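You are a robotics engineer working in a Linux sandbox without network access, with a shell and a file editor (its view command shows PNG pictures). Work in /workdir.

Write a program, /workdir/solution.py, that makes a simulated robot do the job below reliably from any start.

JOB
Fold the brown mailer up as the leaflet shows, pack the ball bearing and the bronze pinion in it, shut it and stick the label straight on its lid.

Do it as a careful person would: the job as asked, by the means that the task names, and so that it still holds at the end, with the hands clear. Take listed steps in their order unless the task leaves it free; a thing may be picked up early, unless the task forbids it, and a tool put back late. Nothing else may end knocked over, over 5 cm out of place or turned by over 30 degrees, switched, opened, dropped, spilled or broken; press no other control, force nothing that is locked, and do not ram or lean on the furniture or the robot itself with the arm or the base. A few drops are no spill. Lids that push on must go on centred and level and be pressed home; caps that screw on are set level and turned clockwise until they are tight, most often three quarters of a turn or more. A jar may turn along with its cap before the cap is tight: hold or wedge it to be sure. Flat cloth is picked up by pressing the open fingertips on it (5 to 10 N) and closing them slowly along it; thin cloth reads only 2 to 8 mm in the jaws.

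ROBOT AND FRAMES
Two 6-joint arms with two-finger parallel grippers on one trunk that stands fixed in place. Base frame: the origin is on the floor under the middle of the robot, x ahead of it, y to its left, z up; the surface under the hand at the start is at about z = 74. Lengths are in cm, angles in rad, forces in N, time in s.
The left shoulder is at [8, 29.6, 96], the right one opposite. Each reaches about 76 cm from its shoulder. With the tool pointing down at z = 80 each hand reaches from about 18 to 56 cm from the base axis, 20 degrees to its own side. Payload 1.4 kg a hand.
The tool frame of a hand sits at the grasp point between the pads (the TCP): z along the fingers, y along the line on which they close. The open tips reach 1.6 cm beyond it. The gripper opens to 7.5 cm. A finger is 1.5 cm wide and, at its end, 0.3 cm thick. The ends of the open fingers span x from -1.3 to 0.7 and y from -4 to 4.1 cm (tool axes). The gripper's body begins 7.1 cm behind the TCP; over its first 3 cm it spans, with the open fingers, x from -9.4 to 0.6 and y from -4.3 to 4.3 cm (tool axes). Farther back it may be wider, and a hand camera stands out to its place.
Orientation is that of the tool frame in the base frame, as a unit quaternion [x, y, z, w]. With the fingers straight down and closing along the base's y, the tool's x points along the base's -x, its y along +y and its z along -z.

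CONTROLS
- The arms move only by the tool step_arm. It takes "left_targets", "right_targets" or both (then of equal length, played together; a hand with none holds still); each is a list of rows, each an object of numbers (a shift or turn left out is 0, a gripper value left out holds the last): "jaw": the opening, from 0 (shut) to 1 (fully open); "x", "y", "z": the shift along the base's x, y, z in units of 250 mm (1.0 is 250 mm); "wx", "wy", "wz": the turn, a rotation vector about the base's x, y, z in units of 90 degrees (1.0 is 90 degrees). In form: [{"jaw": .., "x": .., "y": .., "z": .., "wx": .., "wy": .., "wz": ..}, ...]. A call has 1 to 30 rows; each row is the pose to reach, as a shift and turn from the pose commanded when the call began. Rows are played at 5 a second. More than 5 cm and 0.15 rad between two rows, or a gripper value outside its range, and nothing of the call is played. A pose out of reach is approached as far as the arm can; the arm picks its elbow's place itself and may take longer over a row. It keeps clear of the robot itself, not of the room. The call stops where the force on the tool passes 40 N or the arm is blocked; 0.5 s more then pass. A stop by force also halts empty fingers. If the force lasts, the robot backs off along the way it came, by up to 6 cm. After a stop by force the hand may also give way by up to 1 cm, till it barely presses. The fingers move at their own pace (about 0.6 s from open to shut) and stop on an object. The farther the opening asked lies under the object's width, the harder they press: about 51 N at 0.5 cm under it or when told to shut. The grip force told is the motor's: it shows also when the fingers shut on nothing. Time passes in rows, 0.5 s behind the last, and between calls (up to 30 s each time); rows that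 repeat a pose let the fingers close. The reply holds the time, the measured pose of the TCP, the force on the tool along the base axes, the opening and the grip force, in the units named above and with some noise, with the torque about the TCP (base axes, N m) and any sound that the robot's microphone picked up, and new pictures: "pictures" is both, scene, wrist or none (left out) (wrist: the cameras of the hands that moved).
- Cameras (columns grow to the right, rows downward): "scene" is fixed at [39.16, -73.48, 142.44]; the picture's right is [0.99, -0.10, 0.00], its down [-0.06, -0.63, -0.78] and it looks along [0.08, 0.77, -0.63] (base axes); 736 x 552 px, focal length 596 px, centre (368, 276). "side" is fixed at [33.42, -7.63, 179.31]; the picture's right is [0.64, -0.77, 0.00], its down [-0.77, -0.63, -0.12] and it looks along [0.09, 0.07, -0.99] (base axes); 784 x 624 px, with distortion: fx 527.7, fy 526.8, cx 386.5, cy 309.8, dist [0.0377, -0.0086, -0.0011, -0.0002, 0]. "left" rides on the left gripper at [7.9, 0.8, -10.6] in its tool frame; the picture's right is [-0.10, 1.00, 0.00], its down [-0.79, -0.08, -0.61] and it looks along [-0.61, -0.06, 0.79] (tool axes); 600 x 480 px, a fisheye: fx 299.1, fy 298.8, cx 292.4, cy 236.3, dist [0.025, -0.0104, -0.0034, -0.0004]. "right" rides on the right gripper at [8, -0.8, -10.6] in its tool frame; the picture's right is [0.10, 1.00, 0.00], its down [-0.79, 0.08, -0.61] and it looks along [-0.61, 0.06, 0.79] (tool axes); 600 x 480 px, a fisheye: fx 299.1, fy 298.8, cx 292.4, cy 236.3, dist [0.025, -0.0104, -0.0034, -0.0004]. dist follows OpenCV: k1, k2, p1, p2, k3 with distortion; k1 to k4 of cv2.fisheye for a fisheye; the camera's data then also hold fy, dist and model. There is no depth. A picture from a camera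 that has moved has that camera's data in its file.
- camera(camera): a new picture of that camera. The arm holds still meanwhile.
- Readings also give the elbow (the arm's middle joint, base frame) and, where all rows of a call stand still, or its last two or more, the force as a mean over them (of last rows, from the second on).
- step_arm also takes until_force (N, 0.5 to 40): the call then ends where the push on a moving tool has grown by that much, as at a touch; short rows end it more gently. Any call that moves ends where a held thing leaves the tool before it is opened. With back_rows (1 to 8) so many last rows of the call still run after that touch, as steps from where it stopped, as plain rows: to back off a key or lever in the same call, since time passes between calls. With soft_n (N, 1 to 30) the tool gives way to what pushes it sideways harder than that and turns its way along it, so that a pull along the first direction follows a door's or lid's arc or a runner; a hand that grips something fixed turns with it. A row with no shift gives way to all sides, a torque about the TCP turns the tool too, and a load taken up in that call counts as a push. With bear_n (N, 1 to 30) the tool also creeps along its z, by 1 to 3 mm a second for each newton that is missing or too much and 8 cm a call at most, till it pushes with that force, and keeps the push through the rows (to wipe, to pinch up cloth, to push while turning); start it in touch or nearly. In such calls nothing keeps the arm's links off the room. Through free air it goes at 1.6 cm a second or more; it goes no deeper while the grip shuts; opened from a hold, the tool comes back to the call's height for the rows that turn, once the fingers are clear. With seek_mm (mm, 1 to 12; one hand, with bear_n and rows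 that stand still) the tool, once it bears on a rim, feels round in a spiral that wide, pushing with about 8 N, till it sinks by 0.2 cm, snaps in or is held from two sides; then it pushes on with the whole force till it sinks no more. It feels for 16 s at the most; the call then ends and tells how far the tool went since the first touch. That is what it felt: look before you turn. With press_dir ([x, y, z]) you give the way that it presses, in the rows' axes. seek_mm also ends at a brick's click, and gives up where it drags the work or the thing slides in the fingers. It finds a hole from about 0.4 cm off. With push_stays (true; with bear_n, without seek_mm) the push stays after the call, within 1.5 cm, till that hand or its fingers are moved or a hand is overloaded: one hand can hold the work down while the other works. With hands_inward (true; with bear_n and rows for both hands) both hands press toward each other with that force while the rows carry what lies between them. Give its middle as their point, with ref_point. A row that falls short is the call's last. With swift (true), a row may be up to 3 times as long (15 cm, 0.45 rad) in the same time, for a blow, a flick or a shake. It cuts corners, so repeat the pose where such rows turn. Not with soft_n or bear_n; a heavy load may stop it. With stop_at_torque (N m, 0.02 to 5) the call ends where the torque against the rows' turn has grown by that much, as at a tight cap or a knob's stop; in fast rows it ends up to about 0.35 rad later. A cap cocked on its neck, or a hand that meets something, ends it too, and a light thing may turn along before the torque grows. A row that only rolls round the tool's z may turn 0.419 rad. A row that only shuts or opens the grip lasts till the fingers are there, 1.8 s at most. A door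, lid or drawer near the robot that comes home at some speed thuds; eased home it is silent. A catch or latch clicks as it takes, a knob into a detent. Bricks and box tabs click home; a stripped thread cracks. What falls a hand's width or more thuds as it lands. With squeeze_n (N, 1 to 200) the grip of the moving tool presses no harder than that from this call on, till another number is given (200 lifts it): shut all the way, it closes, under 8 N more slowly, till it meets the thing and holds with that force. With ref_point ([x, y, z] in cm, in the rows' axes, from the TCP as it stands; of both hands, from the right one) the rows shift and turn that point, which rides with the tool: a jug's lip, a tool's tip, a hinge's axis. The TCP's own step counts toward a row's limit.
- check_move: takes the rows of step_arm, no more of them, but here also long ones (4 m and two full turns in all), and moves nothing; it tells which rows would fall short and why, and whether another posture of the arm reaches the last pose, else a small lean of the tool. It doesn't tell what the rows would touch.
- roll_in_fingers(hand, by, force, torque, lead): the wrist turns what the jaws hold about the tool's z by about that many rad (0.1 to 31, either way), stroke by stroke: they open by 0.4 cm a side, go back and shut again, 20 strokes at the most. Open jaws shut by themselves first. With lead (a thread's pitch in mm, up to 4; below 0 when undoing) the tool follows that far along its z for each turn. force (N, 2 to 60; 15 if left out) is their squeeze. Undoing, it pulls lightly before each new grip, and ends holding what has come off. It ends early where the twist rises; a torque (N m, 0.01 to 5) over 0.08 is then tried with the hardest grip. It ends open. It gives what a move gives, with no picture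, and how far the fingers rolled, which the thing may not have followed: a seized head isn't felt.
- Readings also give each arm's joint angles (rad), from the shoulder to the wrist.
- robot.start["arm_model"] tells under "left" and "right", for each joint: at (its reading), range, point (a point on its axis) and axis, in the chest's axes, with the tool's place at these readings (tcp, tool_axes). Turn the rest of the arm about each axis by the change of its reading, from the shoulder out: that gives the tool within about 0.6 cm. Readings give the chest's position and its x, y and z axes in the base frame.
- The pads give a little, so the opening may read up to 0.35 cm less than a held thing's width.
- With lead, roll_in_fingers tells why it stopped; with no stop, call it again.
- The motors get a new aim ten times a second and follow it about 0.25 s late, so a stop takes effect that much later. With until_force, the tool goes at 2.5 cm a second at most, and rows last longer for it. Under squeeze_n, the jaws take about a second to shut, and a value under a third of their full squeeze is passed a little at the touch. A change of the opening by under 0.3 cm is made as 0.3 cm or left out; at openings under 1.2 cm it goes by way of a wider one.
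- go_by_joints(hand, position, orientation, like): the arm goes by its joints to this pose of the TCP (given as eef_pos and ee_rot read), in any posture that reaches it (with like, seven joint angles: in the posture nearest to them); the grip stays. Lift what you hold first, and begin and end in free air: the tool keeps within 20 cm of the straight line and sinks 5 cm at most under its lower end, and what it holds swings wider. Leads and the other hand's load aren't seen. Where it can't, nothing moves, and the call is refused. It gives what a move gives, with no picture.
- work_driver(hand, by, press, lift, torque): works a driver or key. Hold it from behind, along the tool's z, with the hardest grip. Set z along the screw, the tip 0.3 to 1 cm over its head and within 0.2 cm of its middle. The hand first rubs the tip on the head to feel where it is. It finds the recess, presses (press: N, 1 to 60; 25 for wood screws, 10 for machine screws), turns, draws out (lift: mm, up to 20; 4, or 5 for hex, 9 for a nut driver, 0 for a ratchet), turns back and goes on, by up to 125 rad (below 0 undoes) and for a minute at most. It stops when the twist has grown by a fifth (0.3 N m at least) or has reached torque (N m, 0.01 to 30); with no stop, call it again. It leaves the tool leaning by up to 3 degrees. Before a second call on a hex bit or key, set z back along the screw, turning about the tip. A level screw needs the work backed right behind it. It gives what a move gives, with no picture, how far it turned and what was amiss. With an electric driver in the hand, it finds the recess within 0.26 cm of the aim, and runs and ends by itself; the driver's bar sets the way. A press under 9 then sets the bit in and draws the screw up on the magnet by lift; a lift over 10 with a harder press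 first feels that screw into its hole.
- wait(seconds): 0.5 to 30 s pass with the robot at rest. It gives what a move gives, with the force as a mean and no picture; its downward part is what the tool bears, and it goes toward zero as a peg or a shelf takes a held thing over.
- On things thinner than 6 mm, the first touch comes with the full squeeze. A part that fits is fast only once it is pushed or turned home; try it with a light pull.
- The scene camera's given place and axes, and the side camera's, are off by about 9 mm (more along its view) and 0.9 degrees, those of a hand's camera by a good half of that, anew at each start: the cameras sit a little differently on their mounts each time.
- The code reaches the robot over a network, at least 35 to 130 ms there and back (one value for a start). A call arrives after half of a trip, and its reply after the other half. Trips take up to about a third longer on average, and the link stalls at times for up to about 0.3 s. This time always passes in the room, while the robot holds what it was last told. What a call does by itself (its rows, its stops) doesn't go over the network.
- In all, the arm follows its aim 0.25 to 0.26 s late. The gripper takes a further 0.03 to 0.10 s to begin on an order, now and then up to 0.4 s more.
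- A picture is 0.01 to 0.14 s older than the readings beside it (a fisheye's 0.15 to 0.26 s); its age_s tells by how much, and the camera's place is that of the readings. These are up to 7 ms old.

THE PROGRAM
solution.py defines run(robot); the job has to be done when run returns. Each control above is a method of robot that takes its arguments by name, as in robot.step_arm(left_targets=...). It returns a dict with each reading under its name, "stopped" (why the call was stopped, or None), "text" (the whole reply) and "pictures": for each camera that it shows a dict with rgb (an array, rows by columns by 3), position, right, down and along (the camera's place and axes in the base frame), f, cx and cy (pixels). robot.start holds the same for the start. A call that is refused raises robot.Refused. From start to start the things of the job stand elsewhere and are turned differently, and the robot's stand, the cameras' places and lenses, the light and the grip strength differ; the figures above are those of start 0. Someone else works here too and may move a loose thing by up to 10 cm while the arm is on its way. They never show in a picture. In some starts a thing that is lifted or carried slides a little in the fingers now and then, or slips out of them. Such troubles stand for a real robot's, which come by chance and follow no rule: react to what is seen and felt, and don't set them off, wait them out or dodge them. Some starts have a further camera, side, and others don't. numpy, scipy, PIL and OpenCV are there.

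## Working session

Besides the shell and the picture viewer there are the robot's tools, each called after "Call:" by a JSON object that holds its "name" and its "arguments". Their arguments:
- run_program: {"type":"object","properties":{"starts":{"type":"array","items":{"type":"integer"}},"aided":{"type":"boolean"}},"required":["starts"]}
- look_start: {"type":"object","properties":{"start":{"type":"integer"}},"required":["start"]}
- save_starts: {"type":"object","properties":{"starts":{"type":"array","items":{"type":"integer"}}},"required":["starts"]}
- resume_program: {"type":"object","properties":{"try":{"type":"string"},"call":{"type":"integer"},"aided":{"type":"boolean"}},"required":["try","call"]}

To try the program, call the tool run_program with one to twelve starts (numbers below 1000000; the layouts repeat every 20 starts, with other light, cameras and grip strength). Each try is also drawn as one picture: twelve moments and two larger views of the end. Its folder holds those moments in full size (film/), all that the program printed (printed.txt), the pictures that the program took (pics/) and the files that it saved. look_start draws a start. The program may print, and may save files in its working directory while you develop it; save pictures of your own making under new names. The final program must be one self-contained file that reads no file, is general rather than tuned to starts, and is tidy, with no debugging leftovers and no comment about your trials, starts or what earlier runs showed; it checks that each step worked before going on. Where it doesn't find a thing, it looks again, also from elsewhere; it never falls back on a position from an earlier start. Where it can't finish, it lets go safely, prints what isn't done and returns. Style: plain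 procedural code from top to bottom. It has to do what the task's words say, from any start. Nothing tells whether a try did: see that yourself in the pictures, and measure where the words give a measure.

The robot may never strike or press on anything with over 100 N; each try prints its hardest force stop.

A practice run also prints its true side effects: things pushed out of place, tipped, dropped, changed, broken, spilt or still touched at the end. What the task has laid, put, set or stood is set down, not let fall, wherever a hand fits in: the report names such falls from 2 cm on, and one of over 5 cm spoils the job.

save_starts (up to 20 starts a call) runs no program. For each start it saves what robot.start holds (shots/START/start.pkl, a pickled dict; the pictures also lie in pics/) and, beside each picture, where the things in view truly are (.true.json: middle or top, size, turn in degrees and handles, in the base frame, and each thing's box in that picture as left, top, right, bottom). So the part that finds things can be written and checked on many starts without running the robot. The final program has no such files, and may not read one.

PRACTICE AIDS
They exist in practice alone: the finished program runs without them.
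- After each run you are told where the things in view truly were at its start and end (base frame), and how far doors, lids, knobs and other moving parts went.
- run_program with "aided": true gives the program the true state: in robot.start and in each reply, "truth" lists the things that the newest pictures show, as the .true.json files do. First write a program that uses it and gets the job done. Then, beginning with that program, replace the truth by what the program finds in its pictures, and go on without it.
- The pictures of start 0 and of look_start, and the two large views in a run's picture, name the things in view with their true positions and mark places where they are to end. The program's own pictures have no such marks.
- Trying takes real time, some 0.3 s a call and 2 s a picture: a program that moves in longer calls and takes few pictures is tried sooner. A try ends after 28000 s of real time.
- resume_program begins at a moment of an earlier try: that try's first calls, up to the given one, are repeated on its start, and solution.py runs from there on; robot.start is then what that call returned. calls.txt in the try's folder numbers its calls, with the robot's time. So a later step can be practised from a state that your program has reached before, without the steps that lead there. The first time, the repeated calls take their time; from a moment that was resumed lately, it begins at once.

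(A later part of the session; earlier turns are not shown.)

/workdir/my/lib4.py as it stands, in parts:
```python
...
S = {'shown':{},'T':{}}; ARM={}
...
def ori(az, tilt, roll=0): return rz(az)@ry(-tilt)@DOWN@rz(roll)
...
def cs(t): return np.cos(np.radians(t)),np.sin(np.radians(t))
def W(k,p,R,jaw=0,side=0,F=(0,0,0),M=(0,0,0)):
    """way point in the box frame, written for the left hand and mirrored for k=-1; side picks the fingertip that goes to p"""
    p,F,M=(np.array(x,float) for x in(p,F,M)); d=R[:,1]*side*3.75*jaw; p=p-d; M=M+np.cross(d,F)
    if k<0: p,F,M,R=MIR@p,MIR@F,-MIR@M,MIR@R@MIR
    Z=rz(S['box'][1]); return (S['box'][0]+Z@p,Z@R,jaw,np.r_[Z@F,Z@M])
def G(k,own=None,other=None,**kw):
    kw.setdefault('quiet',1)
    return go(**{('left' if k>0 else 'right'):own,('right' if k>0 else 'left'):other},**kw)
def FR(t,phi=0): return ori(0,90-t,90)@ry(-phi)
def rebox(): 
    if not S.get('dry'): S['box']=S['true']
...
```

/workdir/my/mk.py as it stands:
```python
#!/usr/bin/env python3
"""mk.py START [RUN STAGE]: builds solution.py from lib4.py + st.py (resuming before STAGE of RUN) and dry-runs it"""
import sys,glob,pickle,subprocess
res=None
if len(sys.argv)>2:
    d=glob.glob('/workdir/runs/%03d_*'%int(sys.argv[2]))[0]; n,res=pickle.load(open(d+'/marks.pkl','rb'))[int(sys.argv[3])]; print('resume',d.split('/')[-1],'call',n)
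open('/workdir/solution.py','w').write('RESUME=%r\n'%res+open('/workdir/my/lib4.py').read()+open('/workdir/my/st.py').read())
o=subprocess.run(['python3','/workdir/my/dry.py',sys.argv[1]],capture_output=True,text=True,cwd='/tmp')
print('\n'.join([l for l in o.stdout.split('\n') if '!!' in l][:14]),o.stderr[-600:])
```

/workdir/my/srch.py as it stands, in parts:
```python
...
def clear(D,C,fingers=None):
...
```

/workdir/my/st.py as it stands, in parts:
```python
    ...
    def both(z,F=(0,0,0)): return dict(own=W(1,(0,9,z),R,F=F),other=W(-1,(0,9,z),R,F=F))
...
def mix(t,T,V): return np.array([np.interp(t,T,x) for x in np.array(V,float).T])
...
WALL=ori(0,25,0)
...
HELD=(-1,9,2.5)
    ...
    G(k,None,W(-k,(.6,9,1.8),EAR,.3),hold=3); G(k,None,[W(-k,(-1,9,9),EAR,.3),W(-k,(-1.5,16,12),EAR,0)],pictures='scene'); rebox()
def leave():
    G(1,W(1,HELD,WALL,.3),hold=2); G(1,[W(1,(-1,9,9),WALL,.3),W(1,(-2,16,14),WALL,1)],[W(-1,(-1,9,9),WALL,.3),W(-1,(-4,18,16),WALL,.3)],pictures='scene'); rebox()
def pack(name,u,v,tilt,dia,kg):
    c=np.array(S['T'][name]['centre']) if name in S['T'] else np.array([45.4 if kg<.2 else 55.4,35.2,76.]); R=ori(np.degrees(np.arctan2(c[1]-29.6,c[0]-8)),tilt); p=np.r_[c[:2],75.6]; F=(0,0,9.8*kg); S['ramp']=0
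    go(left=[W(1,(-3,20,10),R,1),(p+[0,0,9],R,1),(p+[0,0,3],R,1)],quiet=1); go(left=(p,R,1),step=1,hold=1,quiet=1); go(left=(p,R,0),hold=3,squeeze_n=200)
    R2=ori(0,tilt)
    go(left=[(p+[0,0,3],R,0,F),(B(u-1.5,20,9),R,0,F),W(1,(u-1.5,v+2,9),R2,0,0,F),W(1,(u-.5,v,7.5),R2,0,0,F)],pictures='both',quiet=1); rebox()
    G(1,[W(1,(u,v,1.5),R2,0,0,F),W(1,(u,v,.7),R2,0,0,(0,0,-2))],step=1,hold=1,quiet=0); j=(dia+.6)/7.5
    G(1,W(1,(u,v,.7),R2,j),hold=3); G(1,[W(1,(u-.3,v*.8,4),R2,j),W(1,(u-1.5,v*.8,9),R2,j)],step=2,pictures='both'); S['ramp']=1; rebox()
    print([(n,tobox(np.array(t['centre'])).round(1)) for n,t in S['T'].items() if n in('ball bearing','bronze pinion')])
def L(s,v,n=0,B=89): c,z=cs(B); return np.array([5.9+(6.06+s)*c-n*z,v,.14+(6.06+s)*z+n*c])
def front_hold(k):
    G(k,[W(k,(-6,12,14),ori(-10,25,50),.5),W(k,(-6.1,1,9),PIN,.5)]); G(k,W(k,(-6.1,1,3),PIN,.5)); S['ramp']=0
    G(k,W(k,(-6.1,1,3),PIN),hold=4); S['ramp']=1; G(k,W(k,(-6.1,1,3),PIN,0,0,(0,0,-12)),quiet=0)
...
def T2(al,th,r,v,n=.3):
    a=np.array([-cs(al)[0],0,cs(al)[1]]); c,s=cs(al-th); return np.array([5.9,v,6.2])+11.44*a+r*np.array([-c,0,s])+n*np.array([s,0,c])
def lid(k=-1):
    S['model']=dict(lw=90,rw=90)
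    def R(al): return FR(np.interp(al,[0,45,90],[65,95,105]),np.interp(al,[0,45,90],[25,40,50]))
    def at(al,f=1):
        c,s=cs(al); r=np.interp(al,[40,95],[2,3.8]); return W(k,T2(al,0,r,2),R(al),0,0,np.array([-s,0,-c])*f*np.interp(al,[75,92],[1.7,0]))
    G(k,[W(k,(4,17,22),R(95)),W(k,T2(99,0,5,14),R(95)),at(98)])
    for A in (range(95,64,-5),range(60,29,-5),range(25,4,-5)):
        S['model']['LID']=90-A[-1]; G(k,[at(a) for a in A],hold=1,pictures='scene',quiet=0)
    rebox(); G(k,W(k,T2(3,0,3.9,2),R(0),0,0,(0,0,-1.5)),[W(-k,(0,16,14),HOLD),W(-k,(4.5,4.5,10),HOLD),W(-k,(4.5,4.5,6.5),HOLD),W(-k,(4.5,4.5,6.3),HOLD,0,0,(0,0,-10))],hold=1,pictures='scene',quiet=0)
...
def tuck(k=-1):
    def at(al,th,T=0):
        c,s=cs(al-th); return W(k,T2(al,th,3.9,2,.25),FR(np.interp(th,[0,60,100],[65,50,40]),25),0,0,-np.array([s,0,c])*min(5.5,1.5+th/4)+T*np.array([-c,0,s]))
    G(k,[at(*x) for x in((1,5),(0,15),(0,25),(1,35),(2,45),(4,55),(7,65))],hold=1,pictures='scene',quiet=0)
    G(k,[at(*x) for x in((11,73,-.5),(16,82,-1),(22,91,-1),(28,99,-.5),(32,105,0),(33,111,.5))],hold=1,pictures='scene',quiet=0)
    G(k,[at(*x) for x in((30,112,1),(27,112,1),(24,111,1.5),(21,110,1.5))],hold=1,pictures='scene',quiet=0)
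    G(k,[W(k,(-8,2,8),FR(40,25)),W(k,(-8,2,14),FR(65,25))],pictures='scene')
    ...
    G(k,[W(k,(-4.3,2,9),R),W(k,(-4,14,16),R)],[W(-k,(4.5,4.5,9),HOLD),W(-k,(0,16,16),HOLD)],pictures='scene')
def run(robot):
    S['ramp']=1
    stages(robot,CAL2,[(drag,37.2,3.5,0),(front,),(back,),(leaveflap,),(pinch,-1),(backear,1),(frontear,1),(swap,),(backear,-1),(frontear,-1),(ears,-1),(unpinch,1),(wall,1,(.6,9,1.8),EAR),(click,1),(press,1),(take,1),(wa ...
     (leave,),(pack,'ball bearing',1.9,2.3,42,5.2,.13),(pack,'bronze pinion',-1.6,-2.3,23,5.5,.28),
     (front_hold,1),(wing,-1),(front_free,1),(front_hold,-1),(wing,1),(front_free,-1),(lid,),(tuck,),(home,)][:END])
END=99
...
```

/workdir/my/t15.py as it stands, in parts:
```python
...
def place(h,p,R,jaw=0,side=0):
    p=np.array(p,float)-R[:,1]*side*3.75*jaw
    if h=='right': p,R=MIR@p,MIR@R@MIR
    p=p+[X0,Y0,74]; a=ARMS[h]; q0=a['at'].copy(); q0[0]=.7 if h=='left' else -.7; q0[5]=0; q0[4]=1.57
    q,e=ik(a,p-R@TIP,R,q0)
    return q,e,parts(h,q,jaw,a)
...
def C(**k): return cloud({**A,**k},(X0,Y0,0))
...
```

View /workdir/my/a.png

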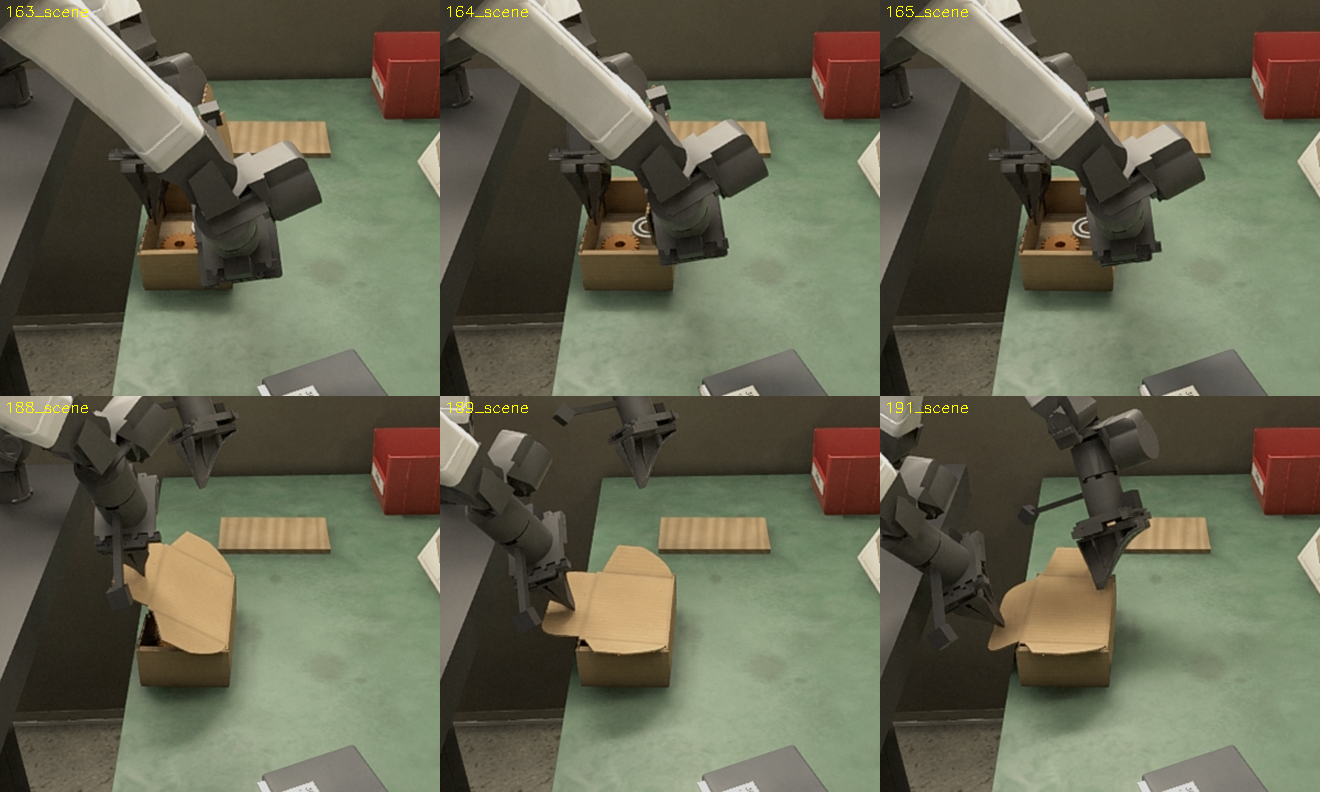

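```bash
cd /workdir; python3 - <<'E'
s=open('my/st.py').read()
a=s.index("def front_hold("); b=s.index("def T2(")
s=s[:a]+'''def both(path,**kw): return G(1,path(1),path(-1),**kw)
def wings(deep=2.6):
    s0=6.2
    def R(t): return ori(t-90,58)
    def at(k,t,r,jaw=0,m=0): c,s=cs(t); return W(k,L(s0,8.23+r*c,r*s),R(t),jaw,0,(0,0,0),(0,0,m))
    both(lambda k:[W(k,(0,20,17),ori(-45,40),.5),at(k,0,8,.5),at(k,0,2,.5)],pictures='scene'); S['ramp']=0
    both(lambda k:at(k,0,2),hold=4,quiet=0); S['ramp']=1; S['model']=dict(lw=45,rw=45)
    both(lambda k:[at(k,t,2,0,min(t,15)) for t in range(10,91,10)],hold=2,pictures='scene',quiet=0)
    both(lambda k:[at(k,t,2) for t in range(80,39,-10)]+[at(k,40,2,.3)],hold=2)
    both(lambda k:[at(k,40,7,.3),at(k,0,7,0)],pictures='scene'); rebox()
    def sweep(k,t,f=1):
        c,s=cs(t); r=np.interp(t,[90,150],[3.4,deep]); n=r*s-.3*c
        return W(k,L(s0,8.23+r*c+.3*s,n),R(0),max(0,n+.8)/7.5,-1,np.array([-c,-s,0])*f*14/r*np.interp(t,[45,95],[0,1]))
    S['model']=dict(lw=90,rw=90)
    both(lambda k:[sweep(k,t) for t in range(0,91,10)],hold=1,pictures='scene',quiet=0); both(lambda k:[sweep(k,t) for t in range(100,141,10)],hold=1,pictures='scene',quiet=0)
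    both(lambda k:[sweep(k,155,.5),W(k,L(s0,8.23-deep,.3),R(0),.07)],hold=4,pictures='both',quiet=0)
    both(lambda k:[sweep(k,t,0) for t in (150,130,110,90,70)],hold=1)
    both(lambda k:[W(k,L(s0,15,3),R(0),.55,-1),W(k,(2,20,18),ori(-45,40),0)],pictures='scene'); rebox()
'''+s[b:]
a=s.index("     (front_hold,1),(wing"); b=s.index("END=99")
s=s[:a]+"     (wings,),(lid,),(tuck,),(home,)][:END])\n"+s[b:]
a=s.index("def leave("); b=s.index("def pack(")
s=s[:a]+'''def leave():
    G(-1,W(-1,HELD,WALL,.25)); G(-1,W(-1,HELD,WALL,0),hold=4); up=np.add(HELD,(0,0,.7)); both(lambda k:W(k,up,WALL))
    S['box']=(np.array([41.5,3.5,74]),0); both(lambda k:[W(k,up,WALL),W(k,HELD,WALL,0,0,(0,0,-1))],step=1.5,hold=1); S['ramp']=0
    both(lambda k:W(k,HELD,WALL,.3),hold=2); S['ramp']=1; both(lambda k:[W(k,(-1,9,9),WALL,.3),W(k,(-6,20,15),WALL,1)],pictures='scene'); rebox()
'''+s[b:]
open('my/st.py','w').write(s)
E
python3 my/mk.py 2 44 19
```

```text
resume 044_start2 call 105
!! IK right [  4. -17.  22.] 1.6 [  7.  41.  57.  85.  39. -79.]
!! IK right [  8.77 -14.    22.39] 9.7 [ 10.  60.  20.  85.  38. -73.]
!! IK right [ 8.32 -2.   21.25] 1.2 [ 23.  57.  34.  75.  40. -52.]
!! IK right [ 7.53 -2.   21.36] 1.7 [ 24.  63.  20.  83.  40. -53.] 
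```

```bash
cd /workdir; cat > my/t18.py <<'E'
from t15 import *
import t15
t15.X0,t15.Y0=41,3.5
for t in (90,100,108):
    for phi in (45,55,65,75):
        out=[]
        for p in((8.3,12,20),(8.3,4,20),(6.2,4,20)):
            q,e,D=place('right',p,FR(t,phi)); out.append('IK!'*int(e>.1)+str(np.degrees(q).round().astype(int)))
        print(t,phi,*out)
E
cd my; python3 t18.py
```

```text
90 45 [ 15  37  67  62  47 -69] [ 25  42  59  56  50 -57] [ 26  36  69  52  50 -56]
90 55 [ 12  35  75  54  37 -70] [ 22  37  72  43  40 -55] [ 23  32  80  39  41 -54]
90 65 [  9  34  81  46  26 -69] [ 19  35  83  28  31 -51] [ 20  30  90  24  32 -49]
90 75 [  7  34  88  34  16 -66] [ 17  34  93   6  22 -41] [ 18  29 100   2  23 -39]
100 45 [ 14  49  45  81  44 -70] [ 23  57  32  78  46 -57] [ 24  47  50  69  46 -56]
100 55 [ 11  45  58  71  35 -70] [ 21  47  55  59  37 -55] [ 21  41  66  53  37 -53]
100 65 [  9  42  68  61  25 -69] [ 18  41  71  41  28 -49] [ 19  36  80  36  28 -47]
100 75 [  6  40  78  48  15 -65] [ 16  37  86  15  20 -36] [ 17  33  93  10  20 -35]
108 45 IK![ 14  68  10  88  42 -70] IK![ 22  70   9  88  42 -57] IK![ 23  65  17  88  43 -56]
108 55 [ 11  56  38  88  33 -71] [ 20  58  35  76  34 -55] [ 21  49  52  67  34 -53]
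108 65 [  8  50  55  75  24 -70] [ 18  48  60  52  25 -48] [ 18  42  71  46  26 -46]
108 75 [  6  45  69  60  14 -65] [ 16  41  80  22  18 -33] [ 17  36  88  17  18 -31]
```

```bash
cd /workdir; python3 - <<'E'
s=open('my/st.py').read()
s=s.replace("[65,95,105]),np.interp(al,[0,45,90],[25,40,50]))","[65,90,97]),np.interp(al,[0,45,90],[25,45,60]))").replace("np.array([41.5,3.5,74])","np.array([41,3.5,74])")
s=s.replace("W(k,(4,17,22),R(95)),W(k,T2(99,0,5,14),R(95)),at(98)","W(k,(4,17,20),R(95)),W(k,T2(99,0,3,12),R(95)),at(98)")
open('my/st.py','w').write(s)
E
python3 my/mk.py 2 44 19
```

```text
resume 044_start2 call 105
 
```

Call:
{"name": "resume_program", "arguments": {"try": "044_start2", "call": 105, "aided": true}}

```text
start 2: the program ran to its end; ended at 345 s after 42 calls; force stops 0; side effects: none; picture: runs/046_start2/film.png
truly, at the start (base frame, cm): brown mailer middle [43.0, -0.7, 74.1], turned -83.0 degrees; ball bearing middle [45.4, 35.4, 76.0], turned -93.0 degrees; brown mailer inside top [43.4, -0.7, 74.3], turned -83.0 degrees; bronze pinion middle [55.4, 35.0, 76.0], turned -93.0 degrees; label middle [47.3, -33.3, 81.5], turned -70.0 degrees; brown mailer right front ear middle [35.6, -13.3, 74.1], turned to -0.0 degrees (shut 90.0, open 0.0); brown mailer front wall middle [34.1, -1.8, 74.1], turned to 0.0 degrees (shut 90.0, open 0.0); brown mailer right outer wall middle [44.4, -13.0, 74.1], turned to -0.0 degrees (shut 90.0, open 0.0); brown mailer right wall top middle [44.8, -16.4, 74.1], turned to 0.0 degrees (shut 90.0, open 0.0); brown mailer right inner wall middle [45.2, -19.7, 74.1], turned to 0.0 degrees (shut 90.0, open 0.0); brown mailer left front ear middle [32.9, 9.8, 74.1], turned to -0.0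 degrees (shut 90.0, open 0.0); brown mailer right back ear middle [53.1, -11.2, 74.1], turned to 0.0 degrees (shut 90.0, open 0.0); brown mailer back wall middle [51.9, 0.3, 74.1], turned to -0.0 degrees (shut 90.0, open 0.0); brown mailer left outer wall middle [41.5, 11.6, 74.1], turned to -0.0 degrees (shut 90.0, open 0.0); label feeder middle [51.5, -31.7, 77.7], turned -70.0 degrees; brown mailer left wall top middle [41.1, 15.0, 74.1], turned to 0.0 degrees (shut 90.0, open 0.0)
truly, at the end (base frame, cm): brown mailer middle [43.0, 3.1, 74.1], turned -85.0 degrees; ball bearing middle [44.4, 5.7, 75.1], turned -95.0 degrees; brown mailer inside top [43.4, 3.1, 74.3], turned -85.0 degrees; bronze pinion middle [40.9, 0.8, 75.1], turned -96.0 degrees; label middle [47.3, -33.3, 81.5], turned -70.0 degrees; brown mailer right lid wing middle [43.4, -5.0, 81.7], turned to 93.0 degrees (shut 90.0, open 0.0); brown mailer left lid wing middle [42.0, 11.1, 81.7], turned to 91.5 degrees (shut 90.0, open 0.0); brown mailer left wall top middle [42.2, 12.0, 80.3], turned to 89.5 degrees (shut 90.0, open 0.0); brown mailer right wall top middle [43.8, -5.9, 80.3], turned to 90.0 degrees (shut 90.0, open 0.0); brown mailer tuck flap middle [36.7, 2.5, 87.2], turned to 22.7 degrees (shut 90.0, open 0.0); brown mailer right front ear middle [40.6, -6.2, 77.0], turned to 89.5 degrees (shut 90.0, open 0.0); brown mailer left outer wall middle [42.2, 12.4, 77.2], turned to 89.6 degrees (shut 90.0, open 0.0); brown mailer right outer wall middle [43.8, -6.3, 77.2], turned to 89.6 degrees (shut 90.0, open 0.0); brown mailer left inner wall middle [42.3, 11.7, 77.3], turned to 89.9 degrees (shut 90.0, open 0.0); brown mailer right inner wall middle [43.8, -5.6, 77.3], turned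 to 89.4 degrees (shut 90.0, open 0.0); brown mailer lid middle [44.0, 3.1, 83.5], turned to 54.7 degrees (shut 90.0, open 0.0)
truly, parts that move: brown mailer right front ear turns from 90 (shut) to 0 (open) degrees: -0 at the start, -0 to 89.5 on the way, 89.5 at the end; brown mailer front wall turns from 90 (shut) to 0 (open) degrees: 0 at the start, 0 to 91.3 on the way, 91.3 at the end; brown mailer right outer wall turns from 90 (shut) to 0 (open) degrees: -0 at the start, -0 to 89.7 on the way, 89.6 at the end; brown mailer right wall top turns from 90 (shut) to 0 (open) degrees: 0 at the start, 0 to 91.2 on the way, 90 at the end; brown mailer right inner wall turns from 90 (shut) to 0 (open) degrees: 0 at the start, 0 to 89.5 on the way, 89.4 at the end; brown mailer left front ear turns from 90 (shut) to 0 (open) degrees: -0 at the start, -0 to 89.6 on the way, 89.5 at the end; brown mailer right back ear turns from 90 (shut) to 0 (open) degrees: 0 at the start, 0 to 0 on the way, 0 at the end; brown mailer back wall turns from 90 (shut) to 0 (open) degrees: -0 at the start, -0 to 91.3 on the way, 91.1 at the end
onze pinion', array([14.6, 31.4,  2. ]))]
== 21 pack bronze pinion @ 118
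121 l [14.6 31.4  1.6] got [14.4 31.4  1.5] F [0.0, 0.0, 2.9] 5.42
   TRUE [40.8, 3.5, 74.1] 0 t0 
123 l [-1.6 -2.3  0.7] got [-1.9 -2.3  1.4] F [-3.2, 2.4, 6.4] 5.35
   TRUE [40.8, 3.5, 74.1] 0 t0 
[('ball bearing', array([1.8, 2.6, 1.1])), ('bronze pinion', array([-1.9, -2.1,  1.1]))]
== 22 wings @ 125
   TRUE [40.8, 3.5, 74.1] 0 t0 
127 l [ 6.1 10.2 12.4] got [ 6.1 10.1 12.4] F [2.2, 1.2, -0.8] 0.21
127 r [  6.1 -10.2  12.4] got [  6.  -10.   12.8] F [-0.1, -0.9, 0.5] 0.21
128 l [ 4.1  8.2 12.4] got [ 4.3  8.3 12.6] F [-1.6, 1.4, 0.4] 0.21
128 r [ 4.1 -8.2 12.4] got [ 4.3 -8.4 12.9] F [-0.5, -1.3, 1.8] 0.21
   TRUE [40.6, 3.6, 74.1] 1 t0 lw=89 rw=90 
   TRUE [40.6, 3.5, 74.1] 1 t0 lw=42 rw=42 
131 l [ 4.8  8.5 12.5] got [ 4.5  8.  12.7] F [2.8, 2.4, -1.1] 4.2
131 r [ 4.8 -8.5 12.5] got [ 4.3 -7.9 12.5] F [2.2, -2.6, -0.1] 4.22
   TRUE [40.6, 3.5, 74.1] 1 t0 rw=106 lw=104 LID=-2 
132 l [ 5.5  6.3 12.4] got [ 7.4  5.9 13.2] F [-3.0, 1.6, -1.5] 2.65
132 r [ 5.5 -6.3 12.4] got [ 7.3 -5.7 13.4] F [-2.1, -1.4, -0.5] 2.83
   TRUE [42.0, 3.1, 74.1] 1 t0 rw=152 lw=145 tuck=3 
133 l [ 5.8  5.6 12.4] got [ 7.1  5.8 13. ] F [0.4, 3.7, 2.9] 0.63
133 r [ 5.8 -5.6 12.4] got [ 6.9 -5.5 13.3] F [-1.9, -2.5, 2.2] 0.73
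   TRUE [42.2, 3.1, 74.1] 1 t0 rw=172 lw=172 LID=4 tuck=1 
   TRUE [42.0, 3.2, 74.1] 1 t0 rw=93 lw=92 
== 23 lid @ 135
137 r [ 0.1 -2.  19.2] got [ 0.1 -1.8 19.5] F [2.7, -0.6, 0.3]
   TRUE [42.0, 3.2, 74.1] 1 t0 tuck=3 LID=24 B=91 
138 r [-5.6 -2.  13.2] got [-5.8 -2.1 13. ] F [2.3, 0.6, 0.3]
   TRUE [42.0, 3.2, 74.1] 1 t0 LID=61 
139 r [-7.5 -2.   7.7] got [-7.6 -2.   7.4] F [-0.1, -0.9, 2.4]
   TRUE [42.0, 3.2, 74.1] 1 t0 LID=85 
140 l [4.5 4.5 6.3] got [4.1 4.9 5.9] F [-0.6, 1.5, 13.8]
140 r [-9.4 -2.   7.3] got [-9.4 -2.2  7.1] F [1.4, 1.5, -0.5]
   TRUE [42.0, 3.2, 74.1] 1 t0 tuck=1 LID=88 
== 24 tuck @ 140
141 r [-7.7 -2.   4.4] got [-8.1 -3.   3.9] F [-4.9, -1.8, 4.9]
   TRUE [42.3, 3.2, 74.1] 2 t0 tuck=49 F=91 
142 r [-4.7 -2.   8.7] got [-3.4 -2.8  9.3] F [-0.6, -0.4, -1.1]
   TRUE [43.0, 3.1, 74.1] 5 t0 tuck=22 
143 r [-5.1 -2.   6.4] got [-3.7 -2.8  7. ] F [0.5, 0.4, 1.3]
   TRUE [43.0, 3.1, 74.1] 5 t0 
   TRUE [43.0, 3.1, 74.1] 5 t0 
== 25 home @ 144
145 r [-4.3 -2.   6.3] got [-5.  -2.8  6.4] F [-3.5, -2.8, 12.7]
   TRUE [43.0, 3.1, 74.1] 5 t0 
146 r [-4.3 -2.   6.2] got [-5.2 -2.8  6.3] F [-3.7, -2.9, 19.7]
   TRUE [43.0, 3.1, 74.1] 5 t0 
   TRUE [43.0, 3.1, 74.1] 5 t0
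```

```bash
cd /workdir; python3 my/mont.py 46 scene -9: 3 1.4 200,150,500,400 .8
```

```text
/workdir/runs/046_start2 24
(1050, 1260, 3)
```

View /workdir/my/a.png

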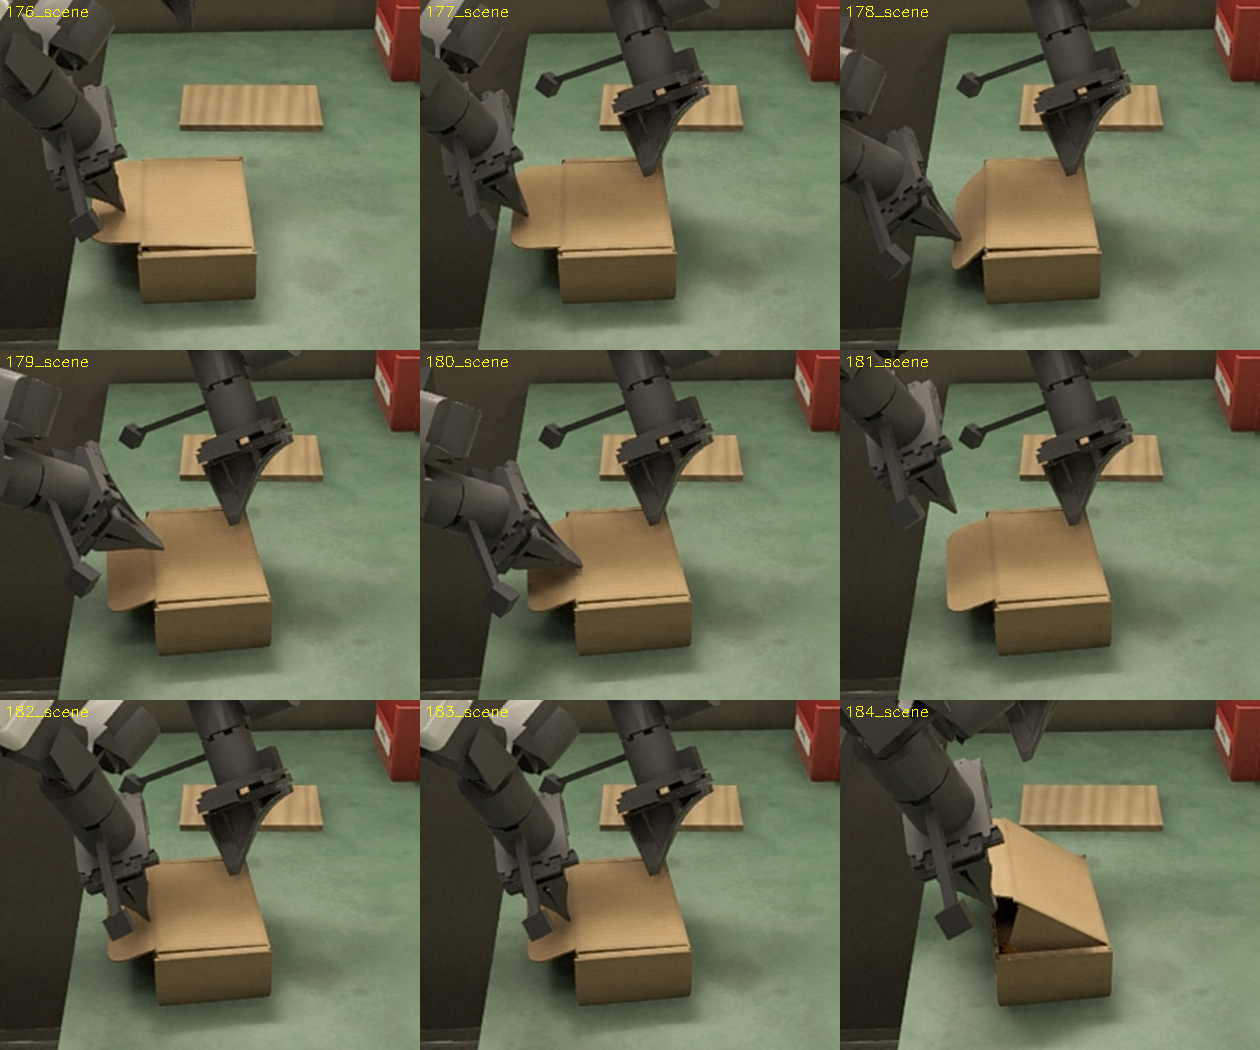

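```bash
cd /workdir; python3 - <<'E'
s=open('my/st.py').read()
s=s.replace("def R(t): return ori(t-90,58)","def R(t): return ori(t-90,58+t/11)")
s=s.replace("np.array([-c,-s,0])*f*14/r*np.interp(t,[45,95],[0,1]))","np.array([-max(c,0),-s,0])*f*11/r*np.interp(t,[45,95],[0,1]))")
s=s.replace("S['model']=dict(lw=45,rw=45)","S['model']=dict(tuck=53,lw=45,rw=45)").replace("    S['model']=dict(lw=90,rw=90)\n    both","    S['model']=dict(tuck=53,lw=90,rw=90)\n    both")
a=s.index("def lid("); b=s.index("def run(")
s=s[:a]+'''def tuck(k=-1,top=112):
    def at(t,v=5,jaw=0,m=0,r=1.9): return W(k,T2(91,t,r,v,0),FR(90-t,62),jaw,0,(0,0,0),(0,-m,0))
    G(k,[W(k,(2,20,20),FR(85,45),.5),at(0,12,.5),at(0,5,.5)]); S['ramp']=0; G(k,at(0),hold=4,quiet=0); S['ramp']=1; S['model']=dict(tuck=53)
    G(k,[at(t,m=min(2*t,22)) for t in range(8,top+1,8)],hold=2,pictures='scene',quiet=0)
    G(k,[at(t) for t in range(top-8,50,-8)]+[at(53,5,.3)],hold=2); G(k,[at(53,12,.3),W(k,(0,20,18),ori(-45,40),.5)],pictures='scene'); rebox()
def lid():
    def push(al,f=1,s=None):
        c,n=cs(al); s=s or np.interp(al,[45,95],[7.5,10]); R=FR(np.interp(al,[0,45,90],[85,92,100]),np.interp(al,[0,45,90],[35,45,58]))
        return W(1,T2(al,0,s-11.44,2),R,0,0,np.array([-n,0,-c])*f*np.interp(al,[75,92],[25/s,0]))
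    def fold(al,th,f=1):
        c,s=cs(al-th); return W(-1,T2(al,th,3.9,2,.25),FR(np.interp(th,[53,100],[60,40]),30),0,0,-np.array([s,0,c])*f*np.interp(th,[53,112],[0,5]))
    G(1,[W(1,(4,17,19),FR(95,55)),W(1,T2(100,0,-1.4,12),FR(100,58)),push(99)],W(-1,(-13,8,14),FR(60,30)))
    for A in (range(95,64,-5),range(60,32,-3)):
        S['model']['LID']=90-A[-1]; G(1,[push(a) for a in A],hold=1,pictures='scene',quiet=0)
    rebox(); G(1,None,[fold(33,t) for t in range(30,81,10)],hold=1,pictures='scene',quiet=0)
    G(1,None,[fold(33,t) for t in range(85,113,9)],hold=1,pictures='scene',quiet=0)
    G(1,[push(a) for a in(30,27,24,21)],[fold(a,112) for a in(30,27,24,21)],hold=1,pictures='scene',quiet=0); S['model']['LID']=80
    G(1,None,[fold(22,105,0),W(-1,(-8,2,9),FR(45,30)),W(-1,(-10,8,14),FR(60,30))],pictures='scene')
    G(1,[push(a,1.5,7.5) for a in(18,15,12,9,6,3,0)],hold=1,pictures='scene',quiet=0)
    G(1,[W(1,(-2,2,10),FR(85,35))],pictures='scene')
def home(k=1):
    R=FR(85,35); rebox()
    G(k,[W(k,(-4.3,2,11),R),W(k,(-4.3,2,6.3),R,0,0,(0,0,-3))],step=1,hold=1,pictures='scene',quiet=0)
    G(k,W(k,(-4.3,2,6.2),R,0,0,(0,0,-12)),hold=2,pictures='scene',quiet=0)
    G(k,[W(k,(-4.3,2,9),R),W(k,(-4,14,16),R)],pictures='scene')
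'''+s[b:]
s=s.replace("(wings,),(lid,),(tuck,),(home,)","(tuck,),(wings,),(lid,),(home,)")
open('my/st.py','w').write(s)
E
python3 my/mk.py 2 46 22
```

```text
resume 046_start2 call 125
!! call 126 arms 0.4 20 fm fp
!! IK right [ 4.2  -5.   17.74] 3.9 [ 29.  37. 146. -85.  57. -89.]
!! IK right [ 4.21 -5.   17.47] 10.5 [ 29.  44. 147. -85.  57. -93.]
!! IK right [ 4.25 -5.   17.21] 17.8 [ 28.  50. 150. -85.  56. -98.]
!! IK right [ 4.33 -5.   16.96] 26.3 [  28.   54.  157.  -85.   55. -102.]
!! call 128 arms 0.1 22 fm fm
!! call 128 right platform 2.1 29 j4
!! IK right [ 4.25 -5.   17.21] 17.8 [ 28.  50. 150. -85.  56. -98.]
!! IK right [ 4.21 -5.   17.47] 10.5 [ 29.  44. 147. -85.  57. -93.]
!! IK right [ 4.2  -5.   17.74] 3.9 [ 29.  37. 146. -85.  57. -89.]
!! call 129 arms 0.0 12 fm fm
!! call 130 arms 0.1 0 fm fp
!! call 131 left box 0.1 0 plate tuck
!! call 146 right box 1.2 3 plate tuck 
```

```bash
cd /workdir; cat > my/t18.py <<'E'
from t15 import *
import t15
t15.X0,t15.Y0=41,3.5
for h in('right','left'):
  for phi in (62,72,80,88):
    out=[]
    for t in (0,40,80,112):
        c,s=cs(t); q,e,D=place(h,(6.1-1.9*s,5,17.6+1.9*c),FR(90-t,phi)); out.append('IK!'*int(e>.1)+str(np.degrees(q).round().astype(int))+' %.1f'%clear(D,C(B=89,tuck=t))[0])
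    print(h,phi,*out)
E
cd my; python3 t18.py
```

```text
right 62 [ 19  30  88  29  34 -53] 4.9 [ 24  14 127 -22  47 -64] 4.9 IK![  5  81 144 -88   2 118] -5.8 IK![  9 101 110 -88   2 118] -17.9
right 72 [ 17  29  98  11  25 -45] 5.1 [ 21  19 128 -32  35 -62] 5.1 IK![  9  84 129 -88   2 118] -9.8 IK![ 12 101 100 -88   2 118] -17.7
right 80 [ 15  30 106 -13  18 -32] 4.7 [ 18  25 128 -44  25 -57] 4.4 IK![ 12  90 115 -88   2 118] -12.9 IK![ 14 101  93 -88   7 118] -17.1
right 88 [ 14  35 114 -51  14  -8] 3.7 [ 16  32 126 -64  17 -45] 3.3 IK![ 14  87 103 -88   5 118] -10.4 IK![ 15  77 107 -88  11 118] -4.2
left 62 [ 10  29  88  44  30 -69] 4.9 [ 13  10 131 -14  38 -73] 4.9 [ 16  28 152 -82  43 -86] 4.9 IK![ 15  55 169 -88  42 -99] 0.7
left 72 [  8  29  95  33  20 -66] 5.1 [  9  15 130 -21  25 -73] 5.1 [ 11  31 147 -81  29 -86] 4.4 IK![ 10  55 149 -88  28 -99] 1.8
left 80 [  6  30 101  18  12 -59] 4.7 [  7  21 129 -30  16 -69] 4.4 [  8  34 141 -80  18 -86] 3.3 IK![   8   53  139  -88   17 -101] 2.9
left 88 [  5  31 115 -33   5 -23] 3.7 [  5  29 129 -55   7 -53] 3.3 [  6  38 136 -81   8 -83] 2.1 IK![   6   49  132  -88    8 -108] 0.5
```

```bash
cd /workdir; python3 - <<'E'
s=open('my/st.py').read()
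a=s.index("def tuck("); b=s.index("def lid(")
s=s[:a]+'''def tuck(k=-1,top=90):
    def at(t,v=5,jaw=0,m=0,r=1.9): al=91+7*np.clip(t/40-1,0,1); return W(k,T2(al,t,r,v,0),FR(al-1-t,60),jaw,0,(0,0,0),(0,-m,0))
    G(k,[W(k,(2,20,20),FR(85,45),.5),at(0,12,.5),at(0,5,.5)],W(-k,(-4,20,16),ori(-20,30))); S['ramp']=0; G(k,at(0),hold=4,quiet=0); S['ramp']=1; S['model']=dict(tuck=43)
    G(k,[at(t,m=min(2*t,22)) for t in range(6,top+1,6)],hold=2,pictures='scene',quiet=0)
    G(k,[at(t) for t in range(top-8,40,-8)]+[at(42,5,.3)],hold=2); G(k,[at(42,12,.3),W(k,(0,20,18),ori(-45,40),.5)],pictures='scene'); rebox()
'''+s[b:]
s=s.replace("tuck=53","tuck=43").replace("np.interp(th,[53,112],[0,5])","np.interp(th,[43,90],[0,5])").replace("np.interp(th,[53,100],[60,40])","np.interp(th,[43,100],[65,40])")
s=s.replace("range(60,32,-3)","range(60,41,-3)").replace("fold(33,t) for t in range(30,81,10)","fold(42,t) for t in range(20,81,10)").replace("fold(33,t) for t in range(85,113,9)","fold(42,t) for t in range(85,113,9)")
s=s.replace("(30,27,24,21)","(39,36,33,30,27,24,21)").replace("W(-1,(-13,8,14),FR(60,30)))","W(-1,(-12,12,20),FR(65,35)))")
open('my/st.py','w').write(s)
E
python3 my/mk.py 2 46 22
```

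```text
resume 046_start2 call 125
!! call 146 left box 1.0 7 plate tuck
!! call 146 right box 0.2 6 plate tuck 
```

Call:
{"name": "resume_program", "arguments": {"try": "046_start2", "call": 125, "aided": true}}

```text
start 2: the program ran to its end; ended at 358 s after 25 calls; force stops 0; side effects: rp box lid is still touched; rp box flap is still touched; picture: runs/047_start2/film.png
truly, at the start (base frame, cm): brown mailer middle [43.0, -0.7, 74.1], turned -83.0 degrees; ball bearing middle [45.4, 35.4, 76.0], turned -93.0 degrees; brown mailer inside top [43.4, -0.7, 74.3], turned -83.0 degrees; bronze pinion middle [55.4, 35.0, 76.0], turned -93.0 degrees; label middle [47.3, -33.3, 81.5], turned -70.0 degrees; brown mailer right front ear middle [35.6, -13.3, 74.1], turned to -0.0 degrees (shut 90.0, open 0.0); brown mailer front wall middle [34.1, -1.8, 74.1], turned to 0.0 degrees (shut 90.0, open 0.0); brown mailer right outer wall middle [44.4, -13.0, 74.1], turned to -0.0 degrees (shut 90.0, open 0.0); brown mailer right wall top middle [44.8, -16.4, 74.1], turned to 0.0 degrees (shut 90.0, open 0.0); brown mailer right inner wall middle [45.2, -19.7, 74.1], turned to 0.0 degrees (shut 90.0, open 0.0); brown mailer left front ear middle [32.9, 9.8, 74.1], turned to -0.0 degrees (shut 90.0, open 0.0); brown mailer right back ear middle [53.1, -11.2, 74.1], turned to 0.0 degrees (shut 90.0, open 0.0); brown mailer back wall middle [51.9, 0.3, 74.1], turned to -0.0 degrees (shut 90.0, open 0.0); brown mailer left outer wall middle [41.5, 11.6, 74.1], turned to -0.0 degrees (shut 90.0, open 0.0); label feeder middle [51.5, -31.7, 77.7], turned -70.0 degrees; brown mailer left wall top middle [41.1, 15.0, 74.1], turned to 0.0 degrees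 (shut 90.0, open 0.0)
truly, at the end (base frame, cm): brown mailer middle [29.0, -2.4, 74.3], turned -52.0 degrees; ball bearing middle [28.8, 2.0, 75.2], turned -71.0 degrees; brown mailer inside top [29.3, -2.1, 74.4], turned -52.0 degrees; bronze pinion middle [25.8, -3.3, 74.9], turned -50.0 degrees; label middle [47.3, -33.3, 81.5], turned -70.0 degrees; brown mailer lid middle [29.9, -0.7, 85.4], turned to 31.1 degrees (shut 90.0, open 0.0); brown mailer tuck flap middle [25.7, -3.4, 92.2], turned to -4.5 degrees (shut 90.0, open 0.0); brown mailer right lid wing middle [33.5, -8.4, 84.6], turned to 91.6 degrees (shut 90.0, open 0.0); brown mailer left lid wing middle [23.5, 4.5, 83.5], turned to 91.4 degrees (shut 90.0, open 0.0); brown mailer back wall middle [33.2, 1.2, 77.8], turned to 91.3 degrees (shut 90.0, open 0.0); brown mailer left wall top middle [22.8, 4.7, 79.7], turned to 89.5 degrees (shut 90.0, open 0.0); brown mailer right wall top middle [33.8, -9.5, 80.9], turned to 90.0 degrees (shut 90.0, open 0.0); brown mailer left inner wall middle [23.4, 4.4, 76.8], turned to 89.9 degrees (shut 90.0, open 0.0); brown mailer left outer wall middle [22.9, 5.0, 76.7], turned to 89.6 degrees (shut 90.0, open 0.0); brown mailer right front ear middle [31.6, -11.5, 77.5], turned to 89.5 degrees (shut 90.0, open 0.0); brown mailer front wall middle [24.0, -6.0, 76.8], turned to 89.5 degrees (shut 90.0, open 0.0)
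truly, parts that move: brown mailer right front ear turns from 90 (shut) to 0 (open) degrees: -0 at the start, -0 to 89.5 on the way, 89.5 at the end; brown mailer front wall turns from 90 (shut) to 0 (open) degrees: 0 at the start, 0 to 89.5 on the way, 89.5 at the end; brown mailer right outer wall turns from 90 (shut) to 0 (open) degrees: -0 at the start, -0 to 89.7 on the way, 89.6 at the end; brown mailer right wall top turns from 90 (shut) to 0 (open) degrees: 0 at the start, 0 to 91.2 on the way, 90 at the end; brown mailer right inner wall turns from 90 (shut) to 0 (open) degrees: 0 at the start, 0 to 89.5 on the way, 89.4 at the end; brown mailer left front ear turns from 90 (shut) to 0 (open) degrees: -0 at the start, -0 to 89.6 on the way, 89.5 at the end; brown mailer right back ear turns from 90 (shut) to 0 (open) degrees: 0 at the start, 0 to 0 on the way, 0 at the end; brown mailer back wall turns from 90 (shut) to 0 (open) degrees: -0 at the start, -0 to 91.3 on the way, 91.3 at the end
== 22 tuck @ 125
127 r [ 6.1 -5.  19.5] got [ 6.1 -4.9 19.3] F [-2.7, 0.0, -0.7] 0.21
128 r [ 5.6 -5.  17.8] got [ 5.1 -4.7 17.7] F [-1.2, -0.3, 3.3] 0.21
   TRUE [41.3, 3.5, 74.1] 3 t0 tuck=82 
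   TRUE [41.6, 3.3, 74.1] 0 t0 tuck=40 
== 23 wings @ 130
   TRUE [41.6, 3.3, 74.1] 0 t0 
132 l [ 6.1 10.2 12.4] got [ 6.  10.1 12.2] F [2.2, -0.1, -0.1] 0.21
132 r [  6.1 -10.2  12.4] got [  6.2 -10.   13. ] F [0.0, -0.6, 2.0] 0.21
133 l [ 4.1  8.2 12.4] got [ 4.   8.3 12.2] F [-3.0, 0.5, 1.4] 0.21
133 r [ 4.1 -8.2 12.4] got [ 4.2 -8.4 12.9] F [-2.8, -2.4, 2.9] 0.21
   TRUE [41.8, 3.3, 74.1] 2 t0 lw=87 rw=90 LID=7 tuck=32 
   TRUE [41.7, 3.2, 74.1] 1 t0 lw=40 rw=42 LID=1 
136 l [ 4.8  8.5 12.5] got [ 4.5  8.2 12.5] F [2.1, 2.4, 0.2] 4.2
136 r [ 4.8 -8.5 12.5] got [ 4.4 -8.2 12.4] F [2.4, -2.7, -1.1] 4.24
   TRUE [41.6, 3.2, 74.1] 1 t0 rw=102 lw=102 LID=-2 
137 l [ 5.5  6.3 12.4] got [ 5.4  6.2 12.6] F [-2.7, 1.9, 1.1] 2.86
137 r [ 5.5 -6.3 12.4] got [ 5.3 -5.9 12.6] F [-2.4, -2.4, 1.1] 2.77
   TRUE [41.7, 3.1, 74.1] 1 t0 rw=142 lw=139 
138 l [ 5.8  5.6 12.4] got [ 6.   6.  12.5] F [-1.1, 2.7, 1.6] 0.65
138 r [ 5.8 -5.6 12.4] got [ 5.9 -5.9 12.5] F [-4.5, -3.0, 0.9] 0.65
   TRUE [41.6, 3.1, 74.1] 1 t0 rw=172 lw=172 tuck=9 
   TRUE [41.6, 3.1, 74.1] 1 t0 rw=92 lw=92 tuck=25 
== 24 lid @ 140
142 l [ 2.6  2.  14. ] got [ 1.7  2.1 13.7] F [3.9, 0.4, 0.4]
   TRUE [38.5, 3.1, 74.1] 6 t0 LID=10 tuck=27 B=91 
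143 l [ 0.5  2.  11.4] got [-0.2  2.5 11.4] F [3.2, 2.0, 4.2]
   TRUE [37.0, 2.8, 74.1] 9 t0 LID=16 tuck=31 
144 r [-5.8 -2.  11.7] got [-6.2 -3.2 10.4] F [1.2, 0.8, 1.3]
   TRUE [36.9, 2.7, 74.1] 9 t0 
145 r [-4.2 -2.  10.3] got [-3.2 -2.9 10.6] F [-1.1, -1.4, 1.5]
   TRUE [36.9, 2.7, 74.1] 9 t0 
146 l [-1.   2.   9.2] got [-0.2  2.2 10.5] F [1.0, 4.8, 13.0]
146 r [-5.  -2.   6.4] got [-3.2 -2.4  8.1] F [0.8, -1.4, 2.7]
   TRUE [33.2, 1.2, 74.1] 18 t0 LID=22 
   TRUE [33.2, 1.2, 74.1] 18 t0 
148 l [-1.6  2.   6.5] got [0.1 1.5 7.3] F [1.3, 1.9, 10.0]
   TRUE [32.9, -0.7, 74.1] 19 t0 LID=29 
   TRUE [31.5, -0.7, 74.1] 28 t0 LID=18 
== 25 home @ 149
['left hand out of reach, approached as far as the arm can: row 14 (row 14: the arm would meet the other arm; short by 0.9 cm and 0.0 rad)']
```

```bash
cd /workdir; python3 - <<'E'
s=open('my/st.py').read()
s=s.replace("S['model']=dict(tuck=43,lw=45,rw=45)","S['model']=dict(lw=45,rw=45)").replace("dict(tuck=43,lw=90,rw=90)","dict(lw=90,rw=90)").replace("S['model']=dict(tuck=43)","S['model']=dict(tuck=43,lw=90,rw=90)")
s=s.replace(",W(-k,(-4,20,16),ori(-20,30))); S['ramp']=0","); S['ramp']=0").replace("[at(42,12,.3),W(k,(0,20,18),ori(-45,40),.5)]","[at(42,12,.3),W(k,(3,11,23),FR(80,55),0)]")
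a=s.index("def lid("); b=s.index("def home(")
s=s[:a]+'''def lid():
    def push(al,f=1,s=5.5):
        c,n=cs(al); return W(1,T2(al,0,s-11.44,2),FR(np.interp(al,[0,45],[88,95]),np.interp(al,[0,45],[38,45])),0,0,np.array([-n,0,-c])*f*25/s)
    def fold(al,th,f=1):
        c,s=cs(al-th); R=FR(*mix(th-al,[-50,15,60],[(85,55),(65,35),(40,30)]))
        return W(-1,T2(al,th,3.9,1,.25),R,0,0,-np.array([s,0,c])*f*np.interp(th,[40,82],[0,5]))
    G(1,None,[fold(90,20),fold(90,40),fold(86,50)]+[fold(a,58) for a in range(80,64,-5)],hold=1,pictures='scene',quiet=0); S['model'].update(LID=48,tuck=100)
    G(1,[W(1,(5,17,16),FR(95,45)),W(1,(6,4,13),FR(95,45))],hold=1); G(1,None,[fold(a,58) for a in range(60,41,-3)],hold=1,pictures='scene',quiet=0)
    rebox(); G(1,push(43,0)); G(1,None,[fold(42,t) for t in range(62,87,6)],hold=1,pictures='scene',quiet=0)
    G(1,[push(42,f) for f in(.2,.4,.6,.8)],[fold(42,t) for t in (92,99,106,112)],hold=1,pictures='scene',quiet=0); S['model']['LID']=80
    G(1,[push(a) for a in(39,36,33,30,27,24,21)],[fold(a,112) for a in(39,36,33,30,27,24,21)],hold=1,pictures='scene',quiet=0)
    G(1,None,[fold(22,105,0),W(-1,(-8,2,9),FR(45,30)),W(-1,(-10,8,14),FR(60,30))],pictures='scene')
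    G(1,[push(a,1.5) for a in(18,15,12,9,6,3,0)],hold=1,pictures='scene',quiet=0)
    G(1,[W(1,(0,2,10),FR(85,35))],W(-1,(-8,16,14),FR(70,30)),pictures='scene')
'''+s[b:]
s=s.replace("(tuck,),(wings,),(lid,),(home,)","(wings,),(tuck,),(lid,),(home,)")
open('my/st.py','w').write(s)
E
python3 my/mk.py 2 46 22
```

```text
resume 046_start2 call 125
 
```

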